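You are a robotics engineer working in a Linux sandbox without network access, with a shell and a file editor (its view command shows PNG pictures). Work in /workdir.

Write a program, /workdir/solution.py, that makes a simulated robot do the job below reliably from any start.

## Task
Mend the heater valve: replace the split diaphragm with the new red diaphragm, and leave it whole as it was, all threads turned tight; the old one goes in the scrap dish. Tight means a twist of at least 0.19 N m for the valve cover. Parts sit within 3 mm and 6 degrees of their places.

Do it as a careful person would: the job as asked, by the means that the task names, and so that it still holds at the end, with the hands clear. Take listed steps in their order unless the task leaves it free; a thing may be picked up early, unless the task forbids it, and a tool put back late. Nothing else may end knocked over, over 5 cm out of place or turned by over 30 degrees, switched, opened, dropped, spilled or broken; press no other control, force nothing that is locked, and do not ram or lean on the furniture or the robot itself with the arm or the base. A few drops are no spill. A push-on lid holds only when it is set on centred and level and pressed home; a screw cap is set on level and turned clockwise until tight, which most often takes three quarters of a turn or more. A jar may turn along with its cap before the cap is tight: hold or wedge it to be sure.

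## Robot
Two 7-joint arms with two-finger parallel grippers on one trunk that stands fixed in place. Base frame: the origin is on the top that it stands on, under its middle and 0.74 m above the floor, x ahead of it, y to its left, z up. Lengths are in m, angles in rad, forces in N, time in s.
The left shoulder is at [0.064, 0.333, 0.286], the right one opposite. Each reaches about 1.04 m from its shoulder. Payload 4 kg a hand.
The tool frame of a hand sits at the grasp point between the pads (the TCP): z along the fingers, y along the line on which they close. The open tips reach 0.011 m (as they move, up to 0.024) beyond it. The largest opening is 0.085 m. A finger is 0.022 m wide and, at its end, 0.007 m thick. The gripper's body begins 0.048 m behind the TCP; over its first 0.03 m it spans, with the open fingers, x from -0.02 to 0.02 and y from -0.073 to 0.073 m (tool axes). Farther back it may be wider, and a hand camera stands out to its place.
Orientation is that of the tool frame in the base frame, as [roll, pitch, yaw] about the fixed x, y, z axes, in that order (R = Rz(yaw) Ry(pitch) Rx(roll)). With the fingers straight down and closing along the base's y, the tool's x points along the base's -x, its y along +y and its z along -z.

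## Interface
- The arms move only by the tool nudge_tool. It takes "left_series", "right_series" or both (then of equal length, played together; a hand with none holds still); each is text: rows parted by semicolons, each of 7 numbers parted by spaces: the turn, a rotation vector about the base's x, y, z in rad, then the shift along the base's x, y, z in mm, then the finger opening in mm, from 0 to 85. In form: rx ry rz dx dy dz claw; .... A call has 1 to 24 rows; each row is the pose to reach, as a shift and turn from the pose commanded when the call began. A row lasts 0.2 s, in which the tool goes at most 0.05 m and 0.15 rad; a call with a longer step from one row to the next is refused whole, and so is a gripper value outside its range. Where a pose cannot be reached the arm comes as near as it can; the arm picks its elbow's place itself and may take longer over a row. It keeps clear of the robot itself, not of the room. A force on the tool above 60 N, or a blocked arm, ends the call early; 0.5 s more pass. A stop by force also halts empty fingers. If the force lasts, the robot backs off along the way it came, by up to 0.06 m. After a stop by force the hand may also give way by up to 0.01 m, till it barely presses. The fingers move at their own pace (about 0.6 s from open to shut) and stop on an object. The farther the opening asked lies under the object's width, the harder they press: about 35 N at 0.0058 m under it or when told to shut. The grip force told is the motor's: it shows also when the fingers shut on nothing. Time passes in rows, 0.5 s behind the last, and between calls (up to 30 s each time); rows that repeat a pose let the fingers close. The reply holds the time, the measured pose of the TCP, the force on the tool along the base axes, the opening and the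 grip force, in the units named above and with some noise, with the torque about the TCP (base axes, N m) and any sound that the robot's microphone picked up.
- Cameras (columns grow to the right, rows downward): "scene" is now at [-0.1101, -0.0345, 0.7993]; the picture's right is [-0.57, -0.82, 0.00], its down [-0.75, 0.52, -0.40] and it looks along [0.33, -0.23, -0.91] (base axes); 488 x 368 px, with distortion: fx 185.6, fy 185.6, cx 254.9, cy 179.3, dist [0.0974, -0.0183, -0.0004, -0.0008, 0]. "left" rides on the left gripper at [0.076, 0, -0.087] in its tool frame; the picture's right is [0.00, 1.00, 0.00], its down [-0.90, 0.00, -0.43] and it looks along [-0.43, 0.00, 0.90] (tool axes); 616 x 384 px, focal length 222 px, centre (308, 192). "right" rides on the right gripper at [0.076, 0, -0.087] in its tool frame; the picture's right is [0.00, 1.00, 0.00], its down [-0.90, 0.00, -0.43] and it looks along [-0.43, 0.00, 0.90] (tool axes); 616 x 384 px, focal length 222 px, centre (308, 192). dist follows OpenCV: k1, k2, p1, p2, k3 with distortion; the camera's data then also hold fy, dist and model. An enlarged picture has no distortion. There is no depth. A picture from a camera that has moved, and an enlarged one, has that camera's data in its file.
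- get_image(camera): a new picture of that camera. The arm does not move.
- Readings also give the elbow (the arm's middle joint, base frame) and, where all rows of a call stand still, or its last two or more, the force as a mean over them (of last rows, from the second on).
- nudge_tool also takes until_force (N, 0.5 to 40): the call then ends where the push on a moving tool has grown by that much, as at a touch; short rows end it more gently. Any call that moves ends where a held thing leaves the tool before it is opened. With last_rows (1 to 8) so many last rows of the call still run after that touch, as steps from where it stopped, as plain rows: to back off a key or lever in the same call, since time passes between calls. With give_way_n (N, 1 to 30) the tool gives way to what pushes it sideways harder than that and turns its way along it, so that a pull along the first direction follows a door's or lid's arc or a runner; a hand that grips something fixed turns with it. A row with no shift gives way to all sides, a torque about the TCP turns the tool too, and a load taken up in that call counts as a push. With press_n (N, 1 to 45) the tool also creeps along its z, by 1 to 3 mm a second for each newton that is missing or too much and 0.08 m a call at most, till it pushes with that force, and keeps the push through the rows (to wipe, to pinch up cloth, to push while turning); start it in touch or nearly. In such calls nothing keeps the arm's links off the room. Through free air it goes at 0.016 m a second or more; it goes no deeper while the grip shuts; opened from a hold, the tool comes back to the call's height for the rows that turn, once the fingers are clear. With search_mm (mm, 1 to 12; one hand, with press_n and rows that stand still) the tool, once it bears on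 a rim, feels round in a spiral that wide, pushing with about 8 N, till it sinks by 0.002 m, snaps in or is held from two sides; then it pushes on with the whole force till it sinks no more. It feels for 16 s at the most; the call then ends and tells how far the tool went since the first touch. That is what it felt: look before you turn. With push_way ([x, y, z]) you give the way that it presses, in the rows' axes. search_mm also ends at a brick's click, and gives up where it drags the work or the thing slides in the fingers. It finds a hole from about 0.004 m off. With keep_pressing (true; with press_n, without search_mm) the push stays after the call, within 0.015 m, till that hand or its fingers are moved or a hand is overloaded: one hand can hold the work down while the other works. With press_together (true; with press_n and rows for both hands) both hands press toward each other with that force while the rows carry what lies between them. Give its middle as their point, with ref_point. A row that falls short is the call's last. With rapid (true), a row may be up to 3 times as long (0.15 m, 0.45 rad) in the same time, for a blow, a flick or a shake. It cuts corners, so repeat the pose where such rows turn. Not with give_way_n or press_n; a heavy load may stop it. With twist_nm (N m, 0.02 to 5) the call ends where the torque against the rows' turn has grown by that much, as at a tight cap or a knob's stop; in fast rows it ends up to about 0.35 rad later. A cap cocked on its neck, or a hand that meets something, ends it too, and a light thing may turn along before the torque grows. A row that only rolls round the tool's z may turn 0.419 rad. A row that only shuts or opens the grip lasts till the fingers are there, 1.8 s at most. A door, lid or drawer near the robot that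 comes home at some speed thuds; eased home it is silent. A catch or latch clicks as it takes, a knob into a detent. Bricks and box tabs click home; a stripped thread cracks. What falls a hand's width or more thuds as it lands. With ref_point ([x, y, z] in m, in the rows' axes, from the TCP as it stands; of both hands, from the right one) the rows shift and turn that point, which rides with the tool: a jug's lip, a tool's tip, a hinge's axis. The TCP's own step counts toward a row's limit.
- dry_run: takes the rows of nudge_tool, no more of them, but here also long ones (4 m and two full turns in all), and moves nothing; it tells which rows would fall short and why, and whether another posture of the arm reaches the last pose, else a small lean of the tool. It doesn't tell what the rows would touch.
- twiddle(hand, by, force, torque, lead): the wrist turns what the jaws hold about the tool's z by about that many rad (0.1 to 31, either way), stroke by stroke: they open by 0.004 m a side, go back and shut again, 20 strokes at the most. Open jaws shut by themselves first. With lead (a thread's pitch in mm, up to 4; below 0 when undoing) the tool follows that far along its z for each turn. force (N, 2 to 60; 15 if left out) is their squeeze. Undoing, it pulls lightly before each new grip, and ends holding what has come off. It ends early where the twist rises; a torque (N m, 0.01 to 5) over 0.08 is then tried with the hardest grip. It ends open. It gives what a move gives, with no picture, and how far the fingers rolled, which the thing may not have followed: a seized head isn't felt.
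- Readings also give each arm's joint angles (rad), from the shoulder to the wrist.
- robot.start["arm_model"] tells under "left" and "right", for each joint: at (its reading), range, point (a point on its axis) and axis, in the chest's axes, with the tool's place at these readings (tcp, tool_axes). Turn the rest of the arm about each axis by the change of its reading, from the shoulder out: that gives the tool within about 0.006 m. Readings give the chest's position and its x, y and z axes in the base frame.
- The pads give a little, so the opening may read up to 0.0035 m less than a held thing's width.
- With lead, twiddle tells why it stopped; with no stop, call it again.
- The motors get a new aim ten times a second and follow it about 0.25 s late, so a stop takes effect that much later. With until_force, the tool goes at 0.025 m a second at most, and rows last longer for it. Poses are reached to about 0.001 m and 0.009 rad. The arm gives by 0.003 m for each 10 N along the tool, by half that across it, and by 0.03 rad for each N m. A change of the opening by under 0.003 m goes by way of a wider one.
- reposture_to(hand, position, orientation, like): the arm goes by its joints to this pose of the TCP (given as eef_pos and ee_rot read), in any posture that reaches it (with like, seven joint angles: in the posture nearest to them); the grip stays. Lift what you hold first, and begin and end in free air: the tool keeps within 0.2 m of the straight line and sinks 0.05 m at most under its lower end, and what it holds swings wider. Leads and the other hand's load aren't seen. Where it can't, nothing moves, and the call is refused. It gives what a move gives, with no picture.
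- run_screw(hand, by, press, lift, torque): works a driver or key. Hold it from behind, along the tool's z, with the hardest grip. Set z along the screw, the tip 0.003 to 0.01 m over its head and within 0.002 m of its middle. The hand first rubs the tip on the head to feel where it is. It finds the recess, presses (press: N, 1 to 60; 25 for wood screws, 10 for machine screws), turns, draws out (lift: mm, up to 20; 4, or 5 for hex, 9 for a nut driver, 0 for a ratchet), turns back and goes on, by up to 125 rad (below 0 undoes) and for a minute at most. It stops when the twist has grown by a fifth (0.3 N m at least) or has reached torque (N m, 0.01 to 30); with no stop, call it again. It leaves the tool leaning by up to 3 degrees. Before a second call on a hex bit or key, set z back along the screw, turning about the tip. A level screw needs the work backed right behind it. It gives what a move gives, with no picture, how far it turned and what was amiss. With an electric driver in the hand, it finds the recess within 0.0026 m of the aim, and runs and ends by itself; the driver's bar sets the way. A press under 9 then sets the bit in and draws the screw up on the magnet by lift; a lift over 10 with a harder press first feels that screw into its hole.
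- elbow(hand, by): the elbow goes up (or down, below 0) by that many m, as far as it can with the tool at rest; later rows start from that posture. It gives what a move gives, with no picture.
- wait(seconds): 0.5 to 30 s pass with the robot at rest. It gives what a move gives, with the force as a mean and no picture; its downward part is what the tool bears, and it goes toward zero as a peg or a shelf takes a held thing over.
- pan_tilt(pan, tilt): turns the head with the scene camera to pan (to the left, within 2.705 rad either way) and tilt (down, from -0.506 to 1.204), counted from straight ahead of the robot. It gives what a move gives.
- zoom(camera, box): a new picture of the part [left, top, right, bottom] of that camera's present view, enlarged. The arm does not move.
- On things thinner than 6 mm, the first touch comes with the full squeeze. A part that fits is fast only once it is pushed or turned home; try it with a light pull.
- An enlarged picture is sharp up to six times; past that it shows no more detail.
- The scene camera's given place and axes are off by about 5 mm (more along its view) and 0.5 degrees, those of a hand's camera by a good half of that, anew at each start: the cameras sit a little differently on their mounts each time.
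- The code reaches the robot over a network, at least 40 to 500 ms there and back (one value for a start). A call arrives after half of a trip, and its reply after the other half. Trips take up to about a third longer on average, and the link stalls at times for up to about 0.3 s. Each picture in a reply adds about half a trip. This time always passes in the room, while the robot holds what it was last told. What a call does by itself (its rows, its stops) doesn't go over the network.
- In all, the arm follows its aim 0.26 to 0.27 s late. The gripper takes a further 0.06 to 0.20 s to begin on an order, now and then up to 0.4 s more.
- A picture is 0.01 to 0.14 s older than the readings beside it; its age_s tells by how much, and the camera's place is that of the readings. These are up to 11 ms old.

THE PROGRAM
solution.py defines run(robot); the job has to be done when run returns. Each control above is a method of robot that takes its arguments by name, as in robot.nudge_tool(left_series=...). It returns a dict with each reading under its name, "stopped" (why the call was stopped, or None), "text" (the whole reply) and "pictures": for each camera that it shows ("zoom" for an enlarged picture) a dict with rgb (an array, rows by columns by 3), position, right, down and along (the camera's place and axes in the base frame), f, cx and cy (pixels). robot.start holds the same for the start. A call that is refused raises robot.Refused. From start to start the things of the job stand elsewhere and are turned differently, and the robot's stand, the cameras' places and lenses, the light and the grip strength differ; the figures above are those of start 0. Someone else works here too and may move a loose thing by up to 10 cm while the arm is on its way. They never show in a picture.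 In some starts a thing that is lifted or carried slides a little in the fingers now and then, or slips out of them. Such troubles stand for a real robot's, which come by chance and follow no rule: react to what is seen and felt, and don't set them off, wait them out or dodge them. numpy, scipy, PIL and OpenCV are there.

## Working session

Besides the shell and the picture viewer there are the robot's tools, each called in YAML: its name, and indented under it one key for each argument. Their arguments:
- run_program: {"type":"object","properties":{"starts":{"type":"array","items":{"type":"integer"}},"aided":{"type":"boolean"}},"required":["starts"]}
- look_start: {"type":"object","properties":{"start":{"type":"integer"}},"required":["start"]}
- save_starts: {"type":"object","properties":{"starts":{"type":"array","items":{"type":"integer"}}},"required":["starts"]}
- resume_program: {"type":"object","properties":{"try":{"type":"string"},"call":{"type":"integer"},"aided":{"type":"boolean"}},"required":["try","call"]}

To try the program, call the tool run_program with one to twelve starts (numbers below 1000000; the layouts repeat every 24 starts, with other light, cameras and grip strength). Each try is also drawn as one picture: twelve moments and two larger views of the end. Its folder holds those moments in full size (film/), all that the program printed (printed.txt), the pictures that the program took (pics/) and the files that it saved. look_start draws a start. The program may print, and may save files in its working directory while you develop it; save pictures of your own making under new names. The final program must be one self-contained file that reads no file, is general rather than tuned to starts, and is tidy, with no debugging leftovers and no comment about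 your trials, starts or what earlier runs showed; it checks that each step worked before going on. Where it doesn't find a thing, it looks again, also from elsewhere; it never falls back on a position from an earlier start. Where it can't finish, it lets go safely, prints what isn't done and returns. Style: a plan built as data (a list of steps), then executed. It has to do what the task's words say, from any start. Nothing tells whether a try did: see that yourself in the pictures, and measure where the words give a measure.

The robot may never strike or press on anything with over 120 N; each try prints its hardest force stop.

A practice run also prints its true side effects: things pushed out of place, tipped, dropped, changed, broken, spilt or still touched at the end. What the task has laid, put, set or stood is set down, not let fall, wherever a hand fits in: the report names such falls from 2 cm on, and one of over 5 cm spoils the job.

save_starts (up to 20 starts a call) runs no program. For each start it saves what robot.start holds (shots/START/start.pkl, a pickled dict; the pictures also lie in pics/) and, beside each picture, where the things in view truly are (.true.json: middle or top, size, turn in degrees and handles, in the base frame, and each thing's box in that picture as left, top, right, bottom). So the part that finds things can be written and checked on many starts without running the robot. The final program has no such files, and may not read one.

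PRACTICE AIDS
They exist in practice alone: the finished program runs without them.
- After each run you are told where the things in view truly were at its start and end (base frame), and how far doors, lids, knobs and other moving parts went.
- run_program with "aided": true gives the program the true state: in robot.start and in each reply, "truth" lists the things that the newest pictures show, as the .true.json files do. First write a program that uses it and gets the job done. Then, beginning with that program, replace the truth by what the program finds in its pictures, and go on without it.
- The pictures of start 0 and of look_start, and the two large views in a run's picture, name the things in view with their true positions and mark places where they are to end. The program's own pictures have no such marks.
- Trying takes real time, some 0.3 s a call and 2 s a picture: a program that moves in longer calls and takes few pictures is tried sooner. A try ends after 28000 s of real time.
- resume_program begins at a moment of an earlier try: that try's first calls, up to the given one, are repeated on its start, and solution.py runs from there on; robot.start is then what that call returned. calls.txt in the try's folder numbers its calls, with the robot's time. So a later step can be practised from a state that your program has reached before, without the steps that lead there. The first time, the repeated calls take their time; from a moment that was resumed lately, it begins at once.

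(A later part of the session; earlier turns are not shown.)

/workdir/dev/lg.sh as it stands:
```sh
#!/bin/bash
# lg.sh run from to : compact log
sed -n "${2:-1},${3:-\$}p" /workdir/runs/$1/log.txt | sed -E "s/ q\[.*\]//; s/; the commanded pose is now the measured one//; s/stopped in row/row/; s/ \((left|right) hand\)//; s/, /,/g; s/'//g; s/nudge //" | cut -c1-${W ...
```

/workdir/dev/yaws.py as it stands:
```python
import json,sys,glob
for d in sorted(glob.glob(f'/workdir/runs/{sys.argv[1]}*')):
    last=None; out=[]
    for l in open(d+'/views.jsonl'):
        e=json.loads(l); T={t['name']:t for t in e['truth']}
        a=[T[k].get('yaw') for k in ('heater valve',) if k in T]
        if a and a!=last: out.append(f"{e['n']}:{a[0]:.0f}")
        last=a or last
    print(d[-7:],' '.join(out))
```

run_program:
  starts: [69,63,66,70]
  aided: true

```text
start 69: the program ran to its end; ended at 682 s after 350 calls; force stops 0; side effects: none; picture: runs/027_start69/film.png
truly, at the start (base frame, m): heater valve middle [0.281, -0.367, 0.028], turned -62.0 degrees; red diaphragm middle [0.161, -0.16, 0.017], turned 56.0 degrees; valve cover middle [0.281, -0.367, 0.072], turned -62.0 degrees; scrap top [0.411, -0.456, 0.004], turned -52.0 degrees; scrap dish middle [0.411, -0.456, 0.01], turned -52.0 degrees; heater valve leaflet middle [0.478, -0.12, 0.133], turned -34.0 degrees
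truly, at the end (base frame, m): heater valve middle [0.279, -0.367, 0.028], turned -31.0 degrees; red diaphragm middle [0.279, -0.368, 0.059], turned 5.0 degrees; push pin middle [0.279, -0.368, 0.081], turned -36.0 degrees; valve cover middle [0.279, -0.367, 0.073], turned 49.0 degrees; split diaphragm middle [0.41, -0.453, 0.013], turned -47.0 degrees; scrap top [0.411, -0.456, 0.004], turned -52.0 degrees; scrap dish middle [0.411, -0.456, 0.01], turned -52.0 degrees; repair mat middle [0.144, -0.16, 0.004], turned -49.0 degrees; heater valve leaflet middle [0.478, -0.12, 0.133], turned -34.0 degrees
unscrew the cover: DEV dropped
unscrew the cover: the valve cover does not come away
set the cover on: the valve cover slipped out of the fingers
The valve is mended.

start 63: the program ran to its end; ended at 608 s after 312 calls; force stops 0; side effects: none; picture: runs/027_start63/film.png
truly, at the start (base frame, m): heater valve middle [0.351, -0.23, 0.028], turned -37.0 degrees; red diaphragm middle [0.152, -0.059, 0.017], turned -37.0 degrees; push pin middle [0.351, -0.23, 0.081], turned -37.0 degrees; valve cover middle [0.351, -0.23, 0.072], turned -37.0 degrees; scrap top [0.402, -0.466, 0.004], turned -23.0 degrees; heater valve leaflet middle [0.487, -0.129, 0.133], turned -46.0 degrees; scrap dish middle [0.402, -0.466, 0.01], turned -23.0 degrees
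truly, at the end (base frame, m): heater valve middle [0.353, -0.225, 0.028], turned -33.0 degrees; red diaphragm middle [0.352, -0.226, 0.059], turned -89.0 degrees; push pin middle [0.352, -0.225, 0.081], turned -43.0 degrees; valve cover middle [0.353, -0.225, 0.073], turned 156.0 degrees; split diaphragm middle [0.402, -0.463, 0.013], turned -63.0 degrees; scrap top [0.402, -0.466, 0.004], turned -23.0 degrees; heater valve leaflet middle [0.487, -0.129, 0.133], turned -46.0 degrees; repair mat middle [0.134, -0.133, 0.004], turned -37.0 degrees; scrap dish middle [0.402, -0.466, 0.01], turned -23.0 degrees
unscrew the cover: DEV dropped
unscrew the cover: the valve cover does not come away
fit the push pin: the push pin does not go in
The valve is mended.

start 66: the program ran to its end; ended at 567 s after 302 calls; force stops 0; side effects: none; picture: runs/027_start66/film.png
truly, at the start (base frame, m): heater valve middle [0.176, 0.233, 0.028], turned -91.0 degrees; red diaphragm middle [0.286, 0.293, 0.009], turned -8.0 degrees; valve cover middle [0.176, 0.233, 0.072], turned -91.0 degrees; scrap top [0.149, 0.082, 0.004], turned -85.0 degrees; heater valve leaflet middle [0.449, 0.325, 0.133], turned -95.0 degrees; scrap dish middle [0.149, 0.082, 0.01], turned -85.0 degrees; repair mat middle [0.169, 0.535, 0.004], turned -129.0 degrees
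truly, at the end (base frame, m): heater valve middle [0.171, 0.229, 0.028], turned -63.0 degrees; push pin middle [0.171, 0.229, 0.081], turned -56.0 degrees; valve cover middle [0.171, 0.229, 0.073], turned 5.0 degrees; split diaphragm middle [0.146, 0.083, 0.013], turned -102.0 degrees; scrap top [0.149, 0.082, 0.004], turned -85.0 degrees; scrap dish middle [0.149, 0.082, 0.01], turned -85.0 degrees; heater valve leaflet middle [0.449, 0.325, 0.133], turned -95.0 degrees; repair mat middle [0.169, 0.535, 0.004], turned -129.0 degrees
unscrew the cover: DEV dropped
unscrew the cover: the valve cover does not come away
The valve is mended.

start 70: the program ran to its end; ended at 675 s after 311 calls; force stops 0; side effects: none; picture: runs/027_start70/film.png
truly, at the start (base frame, m): heater valve middle [0.231, 0.26, 0.028], turned -105.0 degrees; red diaphragm middle [0.279, 0.431, 0.014], turned -82.0 degrees; push pin middle [0.231, 0.26, 0.081], turned -105.0 degrees; valve cover middle [0.231, 0.26, 0.072], turned -105.0 degrees; scrap top [0.149, 0.077, 0.004], turned -87.0 degrees; heater valve leaflet middle [0.452, 0.23, 0.133], turned -93.0 degrees; scrap dish middle [0.149, 0.077, 0.01], turned -87.0 degrees; repair mat middle [0.175, 0.49, 0.004], turned -90.0 degrees
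truly, at the end (base frame, m): heater valve middle [0.233, 0.258, 0.028], turned -34.0 degrees; push pin middle [0.232, 0.259, 0.081], turned -42.0 degrees; valve cover middle [0.233, 0.258, 0.073], turned 20.0 degrees; split diaphragm middle [0.149, 0.081, 0.013], turned -87.0 degrees; scrap top [0.149, 0.077, 0.004], turned -87.0 degrees; heater valve leaflet middle [0.452, 0.23, 0.133], turned -93.0 degrees; scrap dish middle [0.149, 0.077, 0.01], turned -87.0 degrees; repair mat middle [0.175, 0.49, 0.004], turned -90.0 degrees
unscrew the cover: DEV dropped
unscrew the cover: the valve cover does not come away
The valve is mended.
```

```bash
cd /workdir; python dev/yaws.py 027; for s in 70 66; do n=$(grep -n '^DROPPED' runs/027_start$s/log.txt | head -1 | cut -d: -f1); W=165 dev/lg.sh 027_start$s $((n-8)) $((n+62)) | grep -v '^  [0-9]* zoom\|spot \|get_image' | sed 's/{press_n: 16,push_way: \[0,0,-1\]}/P16/'; echo; done; for s in 69 63 66 70; do sed -n '/^BREAK/,$p' runs/027_start$s/log.txt | grep twist | awk '{printf "%s ",$2}'; echo; done
```

```text
start63 4:-37 84:-33
start66 4:-91 82:-89 101:-88 117:-64
start69 5:-62 89:-61 123:-43 128:-31
start70 5:-105 88:-102 120:-35 288:-34
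  76 l x2  t187.0 p[236.7,260.0,110.3] y31 l20.1 F[0.2,0.2,0.4] M[0.0,-0.03,0.04]  w0.0532 g0.1 
  77 l x14  t190.7 p[235.1,254.9,110.3] y-60 l19.8 F[-0.7,0.6,0.2] M[0.01,0.0,0.01]  w0.0532 g0.0 
  78 l x2  t192.3 p[233.6,254.2,110.5] y-60 l19.8 F[-3.6,-3.4,0.0] M[-0.02,0.09,0.0]  w0.0303 g33.1 
  79 l x14  t196.0 p[235.6,261.1,111.1] y31 l19.6 F[-2.0,2.4,-0.4] M[0.09,0.05,-0.01]  w0.0303 g32.5 
  80 l x13 {until_force: 5} t199.5 p[236.4,259.5,116.3] y30 l19.6 F[0.5,-0.3,-2.1] M[0.02,0.01,-0.02]  w0.0303 g32.8 
  81 l x7 {until_force: 9} t201.8 p[236.3,259.9,129.5] y30 l19.6 F[-0.4,0.4,-2.3] M[0.01,0.01,-0.02]  w0.0303 g32.7 
  82 l x1  t202.8 p[237.3,259.9,139.1] y30 l19.6 F[-0.1,0.4,-1.5] M[0.01,-0.02,0.05] foot[234.7,258.6,78.8] w0.0303 g32.7 
  83 l x2  t204.3 p[236.9,259.8,138.9] y30 l19.6 F[0.3,-0.5,-0.7] M[-0.01,0.01,0.02] foot[234.3,258.5,78.6] w0.0399 g0.0 
DROPPED
!! Trouble(DEV dropped) [pick_up,unscrew_cover,take_up,_lift]
  84 l x2  t206.0 p[236.9,259.8,138.8] y30 l19.6 F[0.9,0.4,-0.4] M[0.0,0.0,0.03]  w0.0531 g0.1 
  85 l x4  t207.7 p[236.4,260.1,170.4] y30 l19.5 F[-0.1,-0.6,-0.5] M[0.0,0.02,-0.01]  w0.0531 g0.0 
== unscrew the cover
  86 l x4  t209.5 p[282.2,283.3,128.1] y30 l19.9 F[0.5,0.2,-0.4] M[0.01,0.01,0.01]  w0.0531 g0.0 
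  87 l x1  t210.7 p[281.3,285.2,128.3] y30 l19.8 F[-0.2,0.2,0.2] M[-0.01,0.0,0.01]  w0.0531 g0.0 
    fit valve cover  q0.05 at[240.0,265.4,-0.6] tilt8.3 err[9.0,6.4,-50.6] T0 
    fit valve cover  q0.54 at[231.8,259.2,47.5] tilt8.9 err[0.8,0.2,-2.5] T0 
  89 l x16  t215.8 p[231.6,259.6,206.4] y-60 l-0.2 F[-0.7,0.0,0.0] M[0.0,0.04,0.02]  w0.0531 g0.1 
    fit valve cover  q0.48 at[231.0,259.1,49.4] tilt0.6 err[0.0,0.1,-0.6] T0 
    fit valve cover  q0.49 at[231.0,259.1,49.3] tilt0.7 err[0.0,0.1,-0.7] T0 
  91 l x4  t218.6 p[230.9,257.7,157.3] y-60 l10.2 F[0.0,-0.4,0.1] M[0.01,0.0,0.0]  w0.0531 g0.0 
  92 l x1  t219.7 p[232.5,257.6,156.6] y-60 l10.1 F[-0.3,-0.1,-0.6] M[-0.02,0.05,0.0]  w0.0531 g0.1 
    fit valve cover  q0.77 at[231.3,259.0,50.4] tilt0.6 err[0.3,0.0,0.4] T0 
  94 l x1  t221.5 p[233.7,258.3,157.9] y-60 l10.1 F[0.5,0.3,-0.1] M[0.01,0.02,-0.01]  w0.0531 g0.0 
  95 l x10 {until_force: 8} t224.4 p[233.6,257.0,110.9] y-60 l10.2 F[-1.1,0.3,0.8] M[0.02,-0.01,-0.02]  w0.0531 g0.1 
    fit valve cover  q0.71 at[231.7,258.6,50.4] tilt0.6 err[0.7,-0.4,0.4] T0 
  97 l x1  t226.1 p[233.7,257.1,109.8] y-60 l10.1 F[0.4,-0.6,0.1] M[-0.01,-0.01,0.02]  w0.0531 g0.1 
  98 l x2  t227.7 p[232.3,256.6,109.8] y-60 l10.3 F[-4.9,-2.7,0.9] M[-0.13,0.08,0.04]  w0.0302 g32.9 
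  99 l x6 {until_force: 9} t229.2 p[234.1,257.4,110.0] y-60 l10.3 F[1.2,2.2,-0.9] M[0.0,0.03,0.02]  w0.0302 g32.9 STOP row 3: the force on the tool changed by as muc
  100 l x1  t230.3 p[234.1,257.4,110.0] y-60 l10.3 F[1.2,1.7,-0.2] M[0.01,0.0,-0.04]  w0.0302 g32.4 
!! Trouble(the valve cover does not come away) [pick_up,take_up]
  101 l x2  t232.0 p[232.9,256.8,110.0] y-60 l10.3 F[0.4,-0.2,0.8] M[-0.01,0.0,0.02]  w0.0532 g0.0 
  102 l x7  t234.3 p[233.0,257.3,170.2] y-60 l10.2 F[-0.8,0.4,0.2] M[-0.01,-0.01,-0.01]  w0.0532 g0.0 
== unscrew the cover
  103 l x5  t236.3 p[231.6,255.8,158.0] y-90 l20.0 F[0.2,0.1,-0.7] M[0.0,-0.01,0.02]  w0.0532 g0.0 
    fit valve  q1.00 at[233.1,260.5,5.1] tilt0.0 err[1.1,0.5,5.1] T0 
  105 l x5  t239.0 p[235.2,257.9,157.8] y-60 l19.9 F[0.7,0.1,0.5] M[0.02,-0.01,0.04]  w0.0532 g0.1 
  106 l x10 {until_force: 8} t241.9 p[234.0,258.1,110.9] y-61 l19.9 F[0.3,-0.4,0.3] M[0.01,0.01,-0.01]  w0.0532 g0.0 
    fit valve  q0.97 at[233.3,259.3,5.1] tilt0.0 err[1.3,-0.7,5.1] T0 
  108 l x1  t243.7 p[234.9,257.3,111.0] y-61 l19.9 F[0.7,0.4,-0.6] M[0.01,0.01,-0.02]  w0.0532 g0.1 
  109 l x2  t245.9 p[233.9,257.1,111.2] y-61 l19.9 F[-0.5,-0.2,0.8] M[-0.01,0.03,0.02]  w0.0303 g33.0 
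  110 l x4 P16 t247.6 p[233.9,257.0,111.1] y-61 l20.1 F[-1.5,0.7,16.3] M[0.07,0.03,0.03]  w0.0303 g32.8 
  111 l x21 P16 t252.8 p[239.2,257.9,106.9] y-16 l19.6 F[3.3,0.0,17.8] M[-0.01,-0.14,-0.18]  w0.0311 g32.4 
  112 l x2  t254.7 p[239.2,257.9,106.9] y-16 l19.5 F[1.1,0.7,0.6] M[-0.02,0.0,0.01]  w0.0531 g0.0 
  113 l x8  t257.1 p[235.2,256.8,111.0] y-61 l20.0 F[-0.3,0.5,0.7] M[0.04,0.0,0.0]  w0.0531 g0.1 
  114 l x2  t258.8 p[234.4,256.6,110.9] y-60 l20.0 F[-1.9,-1.4,-0.4] M[0.02,-0.02,0.01]  w0.0305 g32.8 
yaw -102.0 120.0 [0.232,0.26,0.077] 0
  116 l x14  t263.8 p[236.8,261.5,112.3] y29 l19.9 F[0.8,-0.4,0.0] M[0.03,-0.01,-0.03]  w0.0327 g32.7 
  117 l x13 {until_force: 5} t268.0 p[236.7,261.7,118.0] y29 l19.8 F[0.0,0.9,-1.7] M[0.03,-0.01,-0.01]  w0.0327 g32.8 
  118 l x7 {until_force: 9} t270.4 p[235.7,261.6,129.5] y29 l19.8 F[-1.4,0.2,-2.4] M[0.01,-0.01,0.03]  w0.0327 g33.1 
  119 l x6  t272.5 p[235.4,261.5,189.8] y29 l19.8 F[-0.2,-0.3,-0.7] M[-0.01,0.03,0.0] foot[232.6,260.2,129.5] w0.0327 g33.1 
== put the cover aside
    free_place valve cover -> [0.15  0.45  0.008] 1.1s
  121 l x24  t279.9 p[194.1,451.8,88.8] y74 l20.1 F[0.7,-1.4,-2.2] M[-0.01,0.0,0.01] foot[193.1,448.5,28.5] w0.0327 g32.6 
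  122 l x3  t281.4 p[151.0,452.8,89.7] y83 l19.8 F[0.0,0.3,-1.1] M[0.03,0.02,0.0] foot[150.3,449.8,29.4] w0.0327 g33.2 
    fit valve cover hand q0.95 at[150.8,448.3,29.6] tilt0.5 err[0.8,0.3,-0.4] T0 inhand[16.1,0.7,58.1] a19.4
  124 l x4 {until_force: 4} t283.7 p[149.3,454.0,76.4] y82 l19.5 F[-0.2,0.4,-2.0] M[0.01,-0.01,-0.01] foot[149.4,449.8,16.3] w0.0327 g32.6 
  125 l x21 {until_force: 3} t286.9 p[149.9,454.2,67.7] y82 l19.4 F[-1.3,0.9,-1.4] M[-0.01,0.07,-0.05] foot[150.0,450.1,7.6] w0.0327 g33.0 STOP row 11: the force on 
    lower -0.004 -> 0.007589253768173633 0.0s
  126 l x2  t288.5 p[149.8,454.1,67.6] y82 l19.5 F[-0.7,-0.3,-0.2] M[-0.05,0.01,-0.01]  w0.0552 g0.2 
  127 l x5  t290.4 p[149.3,455.0,115.4] y82 l19.4 F[0.2,0.2,0.1] M[0.02,0.02,0.01]  w0.0552 g0.1 

  71 l x2  t157.1 p[179.4,231.4,109.9] y-2 l20.1 F[0.7,0.7,0.1] M[-0.03,-0.02,-0.02]  w0.053 g0.1 
  72 l x14  t160.5 p[175.6,227.4,109.7] y-92 l20.2 F[0.7,0.8,-0.8] M[0.03,-0.04,0.03]  w0.053 g0.0 
  73 l x2  t161.8 p[174.6,227.5,109.4] y-91 l20.1 F[-3.7,-0.6,0.0] M[-0.01,-0.04,0.02]  w0.03 g22.0 
  74 l x14  t165.2 p[179.7,231.3,110.0] y-1 l20.0 F[-0.3,1.0,0.3] M[0.02,0.02,-0.01]  w0.03 g21.9 
  75 l x13 {until_force: 5} t168.4 p[179.5,230.9,115.2] y-1 l20.0 F[0.4,-1.1,-1.2] M[-0.01,-0.01,0.02]  w0.03 g22.0 
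  76 l x7 {until_force: 9} t170.3 p[179.6,231.6,128.7] y-1 l19.9 F[0.3,0.3,-2.1] M[-0.01,-0.01,0.0]  w0.03 g21.7 
  77 l x1  t171.1 p[179.2,231.3,138.4] y-2 l20.0 F[0.1,-0.2,-2.2] M[0.02,-0.01,-0.02] foot[175.9,231.7,78.1] w0.03 g21.7 
  78 l x2  t172.3 p[179.4,231.1,138.7] y-1 l20.0 F[-0.1,-0.5,0.5] M[0.0,0.01,0.03] foot[176.1,231.5,78.4] w0.0401 g0.1 
DROPPED
!! Trouble(DEV dropped) [pick_up,unscrew_cover,take_up,_lift]
  79 l x2  t173.5 p[179.3,231.2,138.6] y-1 l20.0 F[0.1,0.4,-0.8] M[0.04,-0.02,0.0]  w0.0531 g0.1 
  80 l x4  t174.8 p[179.4,231.3,170.2] y-1 l19.9 F[-0.2,-0.2,0.6] M[-0.02,-0.01,0.02]  w0.0531 g0.1 
== unscrew the cover
  81 l x4  t176.3 p[227.7,217.4,128.1] y-15 l20.2 F[0.1,0.6,0.3] M[-0.03,-0.02,0.0]  w0.0531 g0.0 
    fit valve cover  q0.09 at[169.0,244.9,20.8] tilt15.1 err[-6.0,12.9,-29.2] T0 
    fit valve cover  q0.35 at[191.8,229.2,61.9] tilt24.2 err[16.8,-2.8,11.9] T0 
  84 l x3  t178.7 p[197.1,225.1,153.1] y-22 l19.7 F[0.4,0.8,-0.6] M[-0.01,0.01,0.01]  w0.0531 g0.0 
    fit valve cover  q0.45 at[174.5,231.4,48.6] tilt11.9 err[-0.5,-0.6,-1.4] T0 
    fit valve cover  q0.44 at[178.1,229.9,51.4] tilt3.2 err[3.1,-2.1,1.4] T0 
  87 l x2  t180.8 p[180.9,228.8,153.2] y-30 l19.8 F[-0.1,-0.4,0.2] M[0.01,0.01,-0.01]  w0.0531 g0.1 
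    fit valve cover  q0.52 at[176.0,230.7,50.4] tilt4.0 err[1.0,-1.3,0.4] T0 
    fit valve cover  q0.51 at[176.0,230.7,50.5] tilt3.9 err[1.0,-1.3,0.5] T0 
  89 l x16  t185.3 p[176.0,230.6,208.3] y-120 l-0.3 F[0.0,0.5,-0.5] M[0.0,-0.02,0.01]  w0.0531 g0.1 
    fit valve cover  q0.64 at[174.9,231.4,50.0] tilt0.2 err[-0.1,-0.6,-0.0] T0 
    fit valve cover  q0.64 at[174.9,231.4,50.0] tilt0.2 err[-0.1,-0.6,-0.0] T0 
  91 l x8  t188.1 p[175.5,226.9,157.9] y-90 l20.5 F[0.1,-0.7,-0.3] M[0.01,0.01,0.02]  w0.0531 g0.1 
  92 l x10 {until_force: 8} t190.7 p[175.0,227.3,110.7] y-90 l20.4 F[-0.8,-0.1,-0.1] M[-0.02,0.0,0.02]  w0.0531 g0.0 
    fit valve cover  q0.63 at[174.8,230.2,50.0] tilt0.2 err[-0.2,-1.8,-0.0] T0 
  94 l x1  t191.8 p[175.3,227.0,110.1] y-90 l20.4 F[0.0,0.4,0.1] M[-0.03,0.01,0.01]  w0.0531 g0.0 
  95 l x2  t193.2 p[174.8,227.0,110.1] y-90 l20.4 F[-2.4,0.0,0.6] M[0.0,0.04,0.02]  w0.0302 g21.6 
  96 l x6 {until_force: 9} t194.3 p[175.5,226.9,110.1] y-90 l20.3 F[1.0,-0.1,1.2] M[-0.09,-0.03,-0.04]  w0.0302 g21.9 STOP row 3: the force on the tool changed by as
  97 l x1  t195.0 p[175.5,226.8,110.1] y-90 l20.4 F[4.3,1.0,1.3] M[-0.04,-0.17,0.04]  w0.0302 g21.4 
!! Trouble(the valve cover does not come away) [pick_up,take_up]
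  98 l x2  t196.8 p[175.5,226.8,110.0] y-90 l20.4 F[0.3,0.2,-0.2] M[-0.02,-0.01,0.01]  w0.0532 g0.1 
  99 l x6  t198.6 p[174.7,226.0,170.4] y-90 l20.0 F[-0.1,-0.7,-1.0] M[0.0,0.03,-0.01]  w0.0532 g0.1 
== unscrew the cover
  100 l x1  t199.5 p[175.0,225.7,158.6] y-90 l20.1 F[-0.6,-0.5,-0.4] M[0.02,-0.03,0.01]  w0.0532 g0.1 
    fit valve  q1.00 at[175.5,231.0,5.0] tilt0.0 err[-0.5,-0.0,5.0] T0 
  102 l x1  t200.6 p[175.5,226.8,158.9] y-91 l20.0 F[0.0,-0.6,0.8] M[0.03,0.02,0.03]  w0.0532 g0.0 
  103 l x10 {until_force: 8} t203.2 p[174.9,227.3,110.1] y-91 l20.1 F[-1.3,-0.1,0.3] M[-0.01,0.01,0.01]  w0.0532 g0.1 
    fit valve  q0.89 at[175.4,229.0,5.0] tilt0.0 err[-0.6,-2.0,5.0] T0 
  105 l x1  t204.1 p[175.2,224.5,110.3] y-91 l20.0 F[0.0,-0.3,0.4] M[-0.01,0.01,0.06]  w0.0532 g0.1 
  106 l x2  t206.0 p[175.4,224.8,110.2] y-91 l20.1 F[-0.7,0.8,1.7] M[0.0,-0.02,-0.05]  w0.0303 g21.7 
  107 l x4 P16 t207.3 p[175.3,224.7,109.5] y-91 l20.3 F[-0.3,0.0,14.8] M[0.09,0.02,0.03]  w0.0303 g22.2 
  108 l x21 P16 t212.1 p[183.9,222.8,106.5] y-46 l19.0 F[12.3,-2.0,14.6] M[0.03,-0.25,-0.16]  w0.0312 g21.8 
  109 l x2  t213.9 p[184.0,222.8,106.5] y-46 l19.0 F[0.3,0.7,0.9] M[0.03,-0.01,0.0]  w0.0535 g0.1 
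  110 l x8  t216.1 p[175.5,224.7,110.8] y-91 l20.0 F[-0.6,0.0,-0.4] M[0.0,0.0,-0.01]  w0.0535 g0.0 
  111 l x2  t218.0 p[175.5,225.0,110.8] y-91 l20.0 F[-0.6,0.0,0.2] M[0.0,0.0,0.01]  w0.0303 g21.4 
yaw -88.0 135.0 [0.175,0.231,0.077] 0
  113 l x14  t221.4 p[178.4,229.1,110.9] y-1 l20.1 F[-1.1,1.2,0.3] M[0.01,0.04,-0.29]  w0.0329 g21.9 
  114 l x13 {until_force: 5} t224.6 p[178.4,228.4,116.5] y-1 l20.0 F[0.2,0.9,-1.7] M[0.02,-0.04,-0.03]  w0.0329 g21.3 
  115 l x7 {until_force: 9} t226.6 p[179.6,228.2,128.8] y-1 l20.0 F[-0.4,-0.3,-1.6] M[0.01,-0.02,-0.03]  w0.0329 g21.8 
  116 l x6  t228.3 p[178.4,229.0,190.7] y-1 l20.0 F[0.1,-0.2,-2.0] M[-0.04,-0.05,-0.02] foot[175.1,228.7,130.4] w0.0329 g21.7 
== put the cover aside
    free_place valve cover -> [0.17  0.49  0.008] 0.8s

-0.188 -0.307 -0.245 -0.253 -0.254 -0.224 -0.242 -0.174 
-0.323 -0.245 -0.245 -0.276 -0.234 -0.164 -0.175 -0.134 
-0.235 -0.222 -0.213 -0.267 -0.222 -0.216 -0.207 -0.186 
-0.284 -0.287 -0.279 -0.222 -0.217 -0.128 -0.128 -0.137 
```

```bash
cd /workdir; for s in 024_start67 024_start66 024_start70 027_start63 027_start69 026_start62 026_start66; do echo "-- $s"; n=$(grep -n 'until_force.: 9' runs/$s/log.txt | head -1 | cut -d: -f1); W=150 dev/lg.sh $s $((n-12)) $n | grep -v ' x2 \|w0.05'; done; n=$(grep -n '^DROPPED' runs/027_start69/log.txt | head -1 | cut -d: -f1); W=150 dev/lg.sh 027_start69 $n $((n+70)) | grep -A24 'P16\|press_n' | head -26;  n=$(grep -n '^DROPPED' runs/027_start63/log.txt | head -1 | cut -d: -f1); W=150 dev/lg.sh 027_start63 $n $((n+70)) | grep -A14 'P16\|press_n' | head -14
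```

```text
-- 024_start67
  53 r x20  t137.1 p[247.9,-362.2,109.8] y53 l20.2 F[2.1,-5.1,0.0] M[-0.02,0.01,-0.03]  w0.0304 g24.9 
  54 r x13 {until_force: 5} t138.7 p[247.9,-361.9,109.8] y53 l20.2 F[1.4,-0.7,-0.1] M[0.03,0.0,0.05]  w0.0304 g24.7 STOP row 5: the force on the tool 
  58 r x20  t150.8 p[247.3,-361.8,111.3] y53 l20.1 F[1.6,-4.4,0.3] M[-0.25,-0.1,0.01]  w0.0305 g24.7 
  59 r x13 {until_force: 5} t154.3 p[247.0,-361.6,114.8] y53 l20.0 F[1.7,-1.9,-1.9] M[-0.1,-0.11,0.01]  w0.0305 g25.3 STOP row 13: the force on the to
  63 r x20  t167.4 p[246.7,-359.7,112.8] y52 l20.0 F[-0.3,1.8,-0.4] M[0.01,-0.05,-0.01]  w0.0323 g24.5 
  64 r x13 {until_force: 5} t171.5 p[247.1,-359.6,118.2] y52 l20.0 F[0.2,-0.3,-1.6] M[0.0,0.01,0.01]  w0.0323 g24.6 
  65 r x7 {until_force: 9} t173.5 p[246.7,-359.4,129.6] y52 l20.0 F[1.0,-0.1,-1.9] M[0.01,-0.01,-0.01]  w0.0323 g24.6 
-- 024_start66
  53 l x20  t137.0 p[177.1,232.2,109.6] y21 l30.0 F[-3.5,0.5,1.4] M[-0.22,-0.01,-0.04]  w0.0304 g21.6 
  54 l x13 {until_force: 5} t138.5 p[177.6,232.5,109.7] y21 l29.9 F[-1.1,2.5,0.0] M[-0.01,-0.08,0.01]  w0.0304 g22.3 STOP row 5: the force on the tool
  58 l x20  t150.1 p[178.5,232.1,110.9] y21 l30.1 F[-4.8,1.6,0.2] M[0.14,0.17,0.0]  w0.0303 g22.1 
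  59 l x13 {until_force: 5} t152.5 p[179.0,232.1,113.1] y21 l30.2 F[-1.8,0.7,-1.5] M[0.1,0.09,-0.01]  w0.0303 g21.7 STOP row 9: the force on the tool 
  63 l x20  t164.3 p[179.1,232.6,111.7] y21 l29.6 F[-2.7,0.5,0.4] M[0.08,0.16,0.0]  w0.0304 g22.2 
  64 l x13 {until_force: 5} t167.5 p[181.6,231.7,117.0] y21 l29.2 F[0.3,-0.1,-1.8] M[-0.03,0.0,-0.02]  w0.0304 g21.9 
  65 l x7 {until_force: 9} t169.5 p[181.2,231.5,130.3] y21 l29.2 F[0.5,0.2,-1.1] M[0.02,-0.02,0.01]  w0.0304 g21.5 
-- 024_start70
  55 l x20  t153.5 p[232.7,261.6,109.8] y53 l20.0 F[-1.5,-5.5,-0.2] M[0.01,-0.06,-0.01]  w0.0302 g32.7 
  56 l x13 {until_force: 5} t155.4 p[232.7,261.6,109.8] y53 l20.0 F[-2.3,-2.1,-0.1] M[-0.02,-0.03,0.04]  w0.0302 g32.3 STOP row 5: the force on the to
  60 l x20  t169.2 p[235.9,262.0,110.7] y53 l20.1 F[1.9,-4.5,0.2] M[-0.25,-0.07,0.0]  w0.0305 g32.8 
  61 l x13 {until_force: 5} t172.2 p[235.3,262.7,114.1] y53 l20.1 F[0.7,-2.3,-1.9] M[-0.06,-0.02,-0.01]  w0.0305 g33.2 STOP row 10: the force on the t
  65 l x20  t185.3 p[236.0,263.1,111.6] y53 l19.4 F[4.1,-0.6,0.0] M[-0.05,-0.22,0.0]  w0.0303 g33.0 
  66 l x13 {until_force: 5} t188.7 p[231.7,262.7,117.6] y53 l19.9 F[0.4,0.6,-0.6] M[0.02,-0.07,0.0]  w0.0303 g32.8 
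  67 l x6 {until_force: 9} t190.8 p[233.0,262.8,130.1] y53 l19.8 F[1.2,0.5,-1.4] M[0.02,0.04,0.01]  w0.0303 g32.7 
-- 027_start63
  65 r x14  t145.2 p[351.6,-229.8,106.8] y53 l-0.0 F[0.9,-4.3,0.3] M[-0.05,0.04,-0.06]  w0.0301 g27.2 
  66 r x13 {until_force: 5} t146.9 p[351.7,-229.8,106.8] y53 l-0.0 F[1.0,-2.7,-0.4] M[-0.04,0.02,0.02]  w0.0301 g27.3 STOP row 5: the force on the too
  70 r x14  t156.6 p[352.5,-229.0,107.9] y52 l0.2 F[3.5,-6.3,0.3] M[-0.02,-0.07,-0.05]  w0.0305 g26.8 
  71 r x13 {until_force: 5} t158.4 p[352.4,-228.7,108.0] y53 l0.0 F[0.8,-2.5,0.7] M[-0.12,-0.02,0.05]  w0.0305 g26.5 STOP row 6: the force on the tool
  75 r x14  t168.5 p[351.7,-227.7,108.9] y53 l0.1 F[2.9,-1.7,0.0] M[-0.03,-0.1,-0.01]  w0.0306 g26.3 
  76 r x13 {until_force: 5} t171.7 p[350.3,-227.2,114.4] y53 l0.2 F[0.5,0.7,-1.0] M[-0.06,-0.12,-0.02]  w0.0306 g26.5 
  77 r x6 {until_force: 9} t173.5 p[350.2,-226.0,127.0] y53 l0.1 F[-0.2,0.5,-1.8] M[0.0,0.0,0.01]  w0.0306 g26.3 
-- 027_start69
  70 r x14  t151.2 p[283.6,-366.2,109.9] y28 l9.7 F[0.8,5.2,2.2] M[0.08,-0.08,-0.07]  w0.0307 g19.8 
  71 r x13 {until_force: 5} t152.8 p[282.7,-366.7,110.1] y28 l9.8 F[-0.6,1.5,0.5] M[-0.01,0.06,0.02]  w0.0307 g19.8 STOP row 4: the force on the tool 
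  75 r x14  t162.7 p[281.6,-367.4,108.4] y28 l10.0 F[-3.6,1.1,1.2] M[-0.04,0.08,-0.03]  w0.0304 g19.7 
  76 r x13 {until_force: 5} t164.4 p[281.6,-367.4,108.4] y28 l9.9 F[-1.3,0.1,-0.5] M[0.0,0.03,0.0]  w0.0304 g19.8 STOP row 5: the force on the tool ch
  80 r x14  t174.8 p[282.9,-367.3,109.7] y27 l9.7 F[-3.7,0.0,0.5] M[-0.03,0.1,-0.01]  w0.0302 g19.8 
  81 r x13 {until_force: 5} t178.1 p[285.9,-368.1,115.6] y27 l9.7 F[0.7,0.5,-2.8] M[0.0,0.01,0.0]  w0.0302 g19.9 
  82 r x7 {until_force: 9} t180.2 p[285.0,-368.0,127.2] y27 l9.7 F[0.5,0.4,-1.7] M[-0.01,0.0,0.0]  w0.0302 g19.7 
-- 026_start62
  77 r x14  t174.2 p[346.5,-280.3,109.1] y37 l-0.3 F[4.8,-1.0,0.7] M[0.0,-0.13,-0.03]  w0.0301 g31.0 
  78 r x13 {until_force: 5} t177.6 p[345.6,-280.4,112.6] y37 l-0.2 F[2.0,-0.3,-1.5] M[-0.02,-0.14,-0.03]  w0.0301 g31.3 STOP row 13: the force on the 
  82 r x14  t187.3 p[347.1,-280.9,109.9] y37 l0.0 F[3.5,0.9,1.2] M[-0.01,-0.14,0.01]  w0.0304 g31.0 
  83 r x13 {until_force: 5} t189.4 p[346.2,-280.9,110.9] y37 l-0.1 F[0.5,0.5,-0.9] M[-0.02,-0.04,0.0]  w0.0304 g30.8 STOP row 8: the force on the tool
  87 r x14  t198.9 p[346.7,-280.5,111.0] y37 l-0.7 F[3.7,5.3,-0.3] M[0.18,-0.19,0.0]  w0.0303 g30.7 
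  88 r x13 {until_force: 5} t202.2 p[344.6,-282.3,115.6] y37 l-0.0 F[0.2,0.2,-1.2] M[0.01,-0.03,0.02]  w0.0303 g30.3 
  89 r x7 {until_force: 9} t204.2 p[345.1,-281.0,128.6] y37 l-0.0 F[-0.4,-0.5,-1.6] M[0.01,0.0,0.02]  w0.0303 g30.8 
-- 026_start66
  65 l x14  t150.2 p[178.4,232.7,106.3] y-1 l20.1 F[2.5,8.3,3.7] M[0.02,-0.01,-0.06]  w0.0305 g21.8 
  66 l x13 {until_force: 5} t152.1 p[178.3,232.3,106.3] y-1 l20.0 F[2.3,5.0,-0.6] M[-0.01,-0.01,0.0]  w0.0305 g21.8 STOP row 6: the force on the tool 
  70 l x14  t162.0 p[178.4,230.8,109.9] y-2 l20.1 F[-1.3,6.4,1.0] M[-0.06,0.01,-0.09]  w0.0304 g22.2 
  71 l x13 {until_force: 5} t163.4 p[178.9,230.4,109.9] y-1 l20.1 F[-0.4,1.0,0.2] M[-0.02,0.0,0.0]  w0.0304 g22.0 STOP row 5: the force on the tool ch
  75 l x14  t172.9 p[178.6,229.9,110.4] y-1 l20.0 F[-0.7,-1.3,-0.5] M[-0.12,0.04,0.03]  w0.0303 g22.1 
  76 l x13 {until_force: 5} t176.1 p[178.5,230.0,116.6] y-1 l20.0 F[0.3,0.5,-1.9] M[0.01,0.01,-0.02]  w0.0303 g21.8 
  77 l x7 {until_force: 9} t178.1 p[178.6,229.6,129.2] y-1 l20.0 F[0.1,-0.3,-2.4] M[0.02,0.0,-0.03]  w0.0303 g21.6 
  112 r x4 {press_n: 16,push_way: [0,0,-1]} t219.0 p[279.8,-368.1,104.8] y-67 l0.1 F[-4.5,-1.2,15.6] M[-0.04,0.02,0.07]  w0.0306 g19.7 
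  113 r x21 {press_n: 16,push_way: [0,0,-1]} t223.8 p[282.0,-368.2,104.9] y-23 l-0.1 F[-2.9,-3.1,18.0] M[0.04,0.08,-0.13]  w0.032 g19.5 
  114 r x2  t225.7 p[282.0,-368.2,104.8] y-23 l-0.0 F[-0.1,-0.5,-0.4] M[0.01,0.01,-0.02]  w0.0539 g0.1 
  115 r x8  t228.1 p[280.7,-367.1,108.4] y-67 l-0.0 F[0.1,0.5,0.5] M[-0.07,0.0,-0.01]  w0.0539 g0.1 
  116 r x2  t229.5 p[279.5,-367.4,108.3] y-67 l-0.0 F[-2.5,-1.4,0.2] M[-0.01,-0.04,0.01]  w0.0315 g19.7 
  117 get_image right
yaw -61.0 165.0 [0.28,-0.367,0.077] 0
  118 r x14  t233.3 p[280.9,-367.0,109.0] y23 l0.1 F[0.1,0.9,-0.1] M[-0.01,0.0,-0.24]  w0.0325 g19.4 
  119 r x13 {until_force: 5} t235.2 p[280.6,-367.1,109.0] y23 l0.1 F[-0.7,2.3,0.2] M[-0.01,-0.03,0.0]  w0.0325 g19.5 STOP row 6: the force on the tool
  120 r x2  t236.4 p[280.9,-368.3,109.4] y23 l0.1 F[-0.1,0.1,-0.1] M[0.0,-0.03,-0.01]  w0.0536 g0.0 
  121 r x14  t239.9 p[281.6,-368.1,108.7] y-67 l0.2 F[-0.6,-0.1,0.4] M[0.02,0.0,-0.01]  w0.0536 g0.0 
  122 r x2  t241.4 p[281.1,-368.3,108.6] y-67 l0.2 F[-2.2,-2.6,0.2] M[0.02,-0.01,0.03]  w0.0329 g19.7 
  123 get_image right
yaw -43.0 -175.0 [0.28,-0.367,0.077] 0
  124 r x14  t245.3 p[280.8,-368.0,109.4] y22 l-0.1 F[0.8,0.2,-1.2] M[0.04,0.02,-0.33]  w0.0316 g19.8 
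  125 r x13 {until_force: 5} t248.6 p[280.7,-367.6,115.7] y23 l-0.2 F[0.1,0.7,-2.3] M[0.0,-0.03,0.02]  w0.0305 g19.0 
  126 r x7 {until_force: 9} t250.7 p[281.5,-368.2,127.6] y23 l-0.2 F[0.1,0.7,-2.1] M[-0.01,0.01,-0.03]  w0.0305 g19.6 
  127 r x6  t252.5 p[281.3,-367.6,190.3] y23 l-0.1 F[0.4,-0.4,-2.6] M[0.0,0.0,0.0] foot[281.4,-367.6,132.5] w0.0305 g19.2 
== put the cover aside
  128 get_image right
    free_place valve cover -> [ 0.41 -0.29  0.  ] 1.0s
  129 r x17  t257.9 p[410.2,-289.3,90.4] y37 l0.0 F[0.3,-0.9,-2.0] M[-0.01,0.02,0.01] foot[410.3,-289.4,32.6] w0.0305 g19.2 
  130 zoom right
    fit valve cover hand q0.96 at[409.4,-290.7,31.3] tilt0.4 err[1.4,0.3,0.3] T0 inhand[-1.5,0.5,59.1] a-0.4
  131 r x6 {until_force: 4} t260.1 p[411.2,-289.3,66.5] y37 l-0.6 F[0.2,-0.2,-2.1] M[0.01,0.02,0.05] foot[410.9,-290.3,7.4] w0.0305 g20.1 
  132 r x20 {until_force: 3} t262.8 p[411.9,-289.4,59.4] y37 l-0.6 F[-0.1,-0.5,-1.8] M[0.02,0.01,0.02] foot[411.6,-290.4,0.3] w0.0305 g19.9 STOP row 1
  107 r x4 {press_n: 16,push_way: [0,0,-1]} t216.1 p[353.5,-225.3,107.8] y-37 l-0.1 F[-3.7,-4.2,16.0] M[-0.06,0.1,-0.04]  w0.0306 g26.6 
  108 r x21 {press_n: 16,push_way: [0,0,-1]} t220.9 p[354.2,-225.3,104.9] y7 l-0.1 F[-4.2,-4.9,16.4] M[-0.05,0.11,-0.09]  w0.0306 g26.9 
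  109 r x2  t222.8 p[354.1,-225.2,104.9] y7 l-0.1 F[-0.2,0.2,-0.4] M[0.0,0.01,-0.01]  w0.0532 g0.0 
  110 r x8  t225.0 p[353.4,-224.4,107.0] y-37 l-0.0 F[-0.6,0.0,0.4] M[0.0,-0.03,-0.02]  w0.0532 g0.1 
  111 r x2  t226.4 p[353.1,-224.8,107.2] y-37 l-0.0 F[-1.7,-2.2,0.8] M[-0.03,0.03,-0.02]  w0.0304 g26.8 
  112 get_image right
yaw -33.0 -128.0 [0.354,-0.225,0.078] 0
  113 r x14  t230.1 p[353.3,-225.3,107.4] y53 l0.1 F[-1.7,-3.4,0.5] M[-0.09,0.08,0.01]  w0.0304 g26.7 
  114 r x13 {until_force: 5} t233.3 p[353.9,-224.6,112.7] y52 l-0.2 F[0.2,-0.4,-1.2] M[-0.01,0.01,0.0]  w0.0304 g26.7 
  115 r x7 {until_force: 9} t235.3 p[354.0,-224.6,125.8] y52 l-0.3 F[-0.7,0.9,-2.0] M[0.02,-0.03,0.0]  w0.0304 g26.6 
  116 r x6  t237.2 p[354.3,-224.6,190.9] y52 l-0.2 F[1.1,0.2,-1.1] M[0.04,0.04,0.02] foot[354.4,-224.4,133.1] w0.0304 g26.6 
== put the cover aside
  117 get_image right
    free_place valve cover -> [ 0.57 -0.45  0.  ] 0.8s
```

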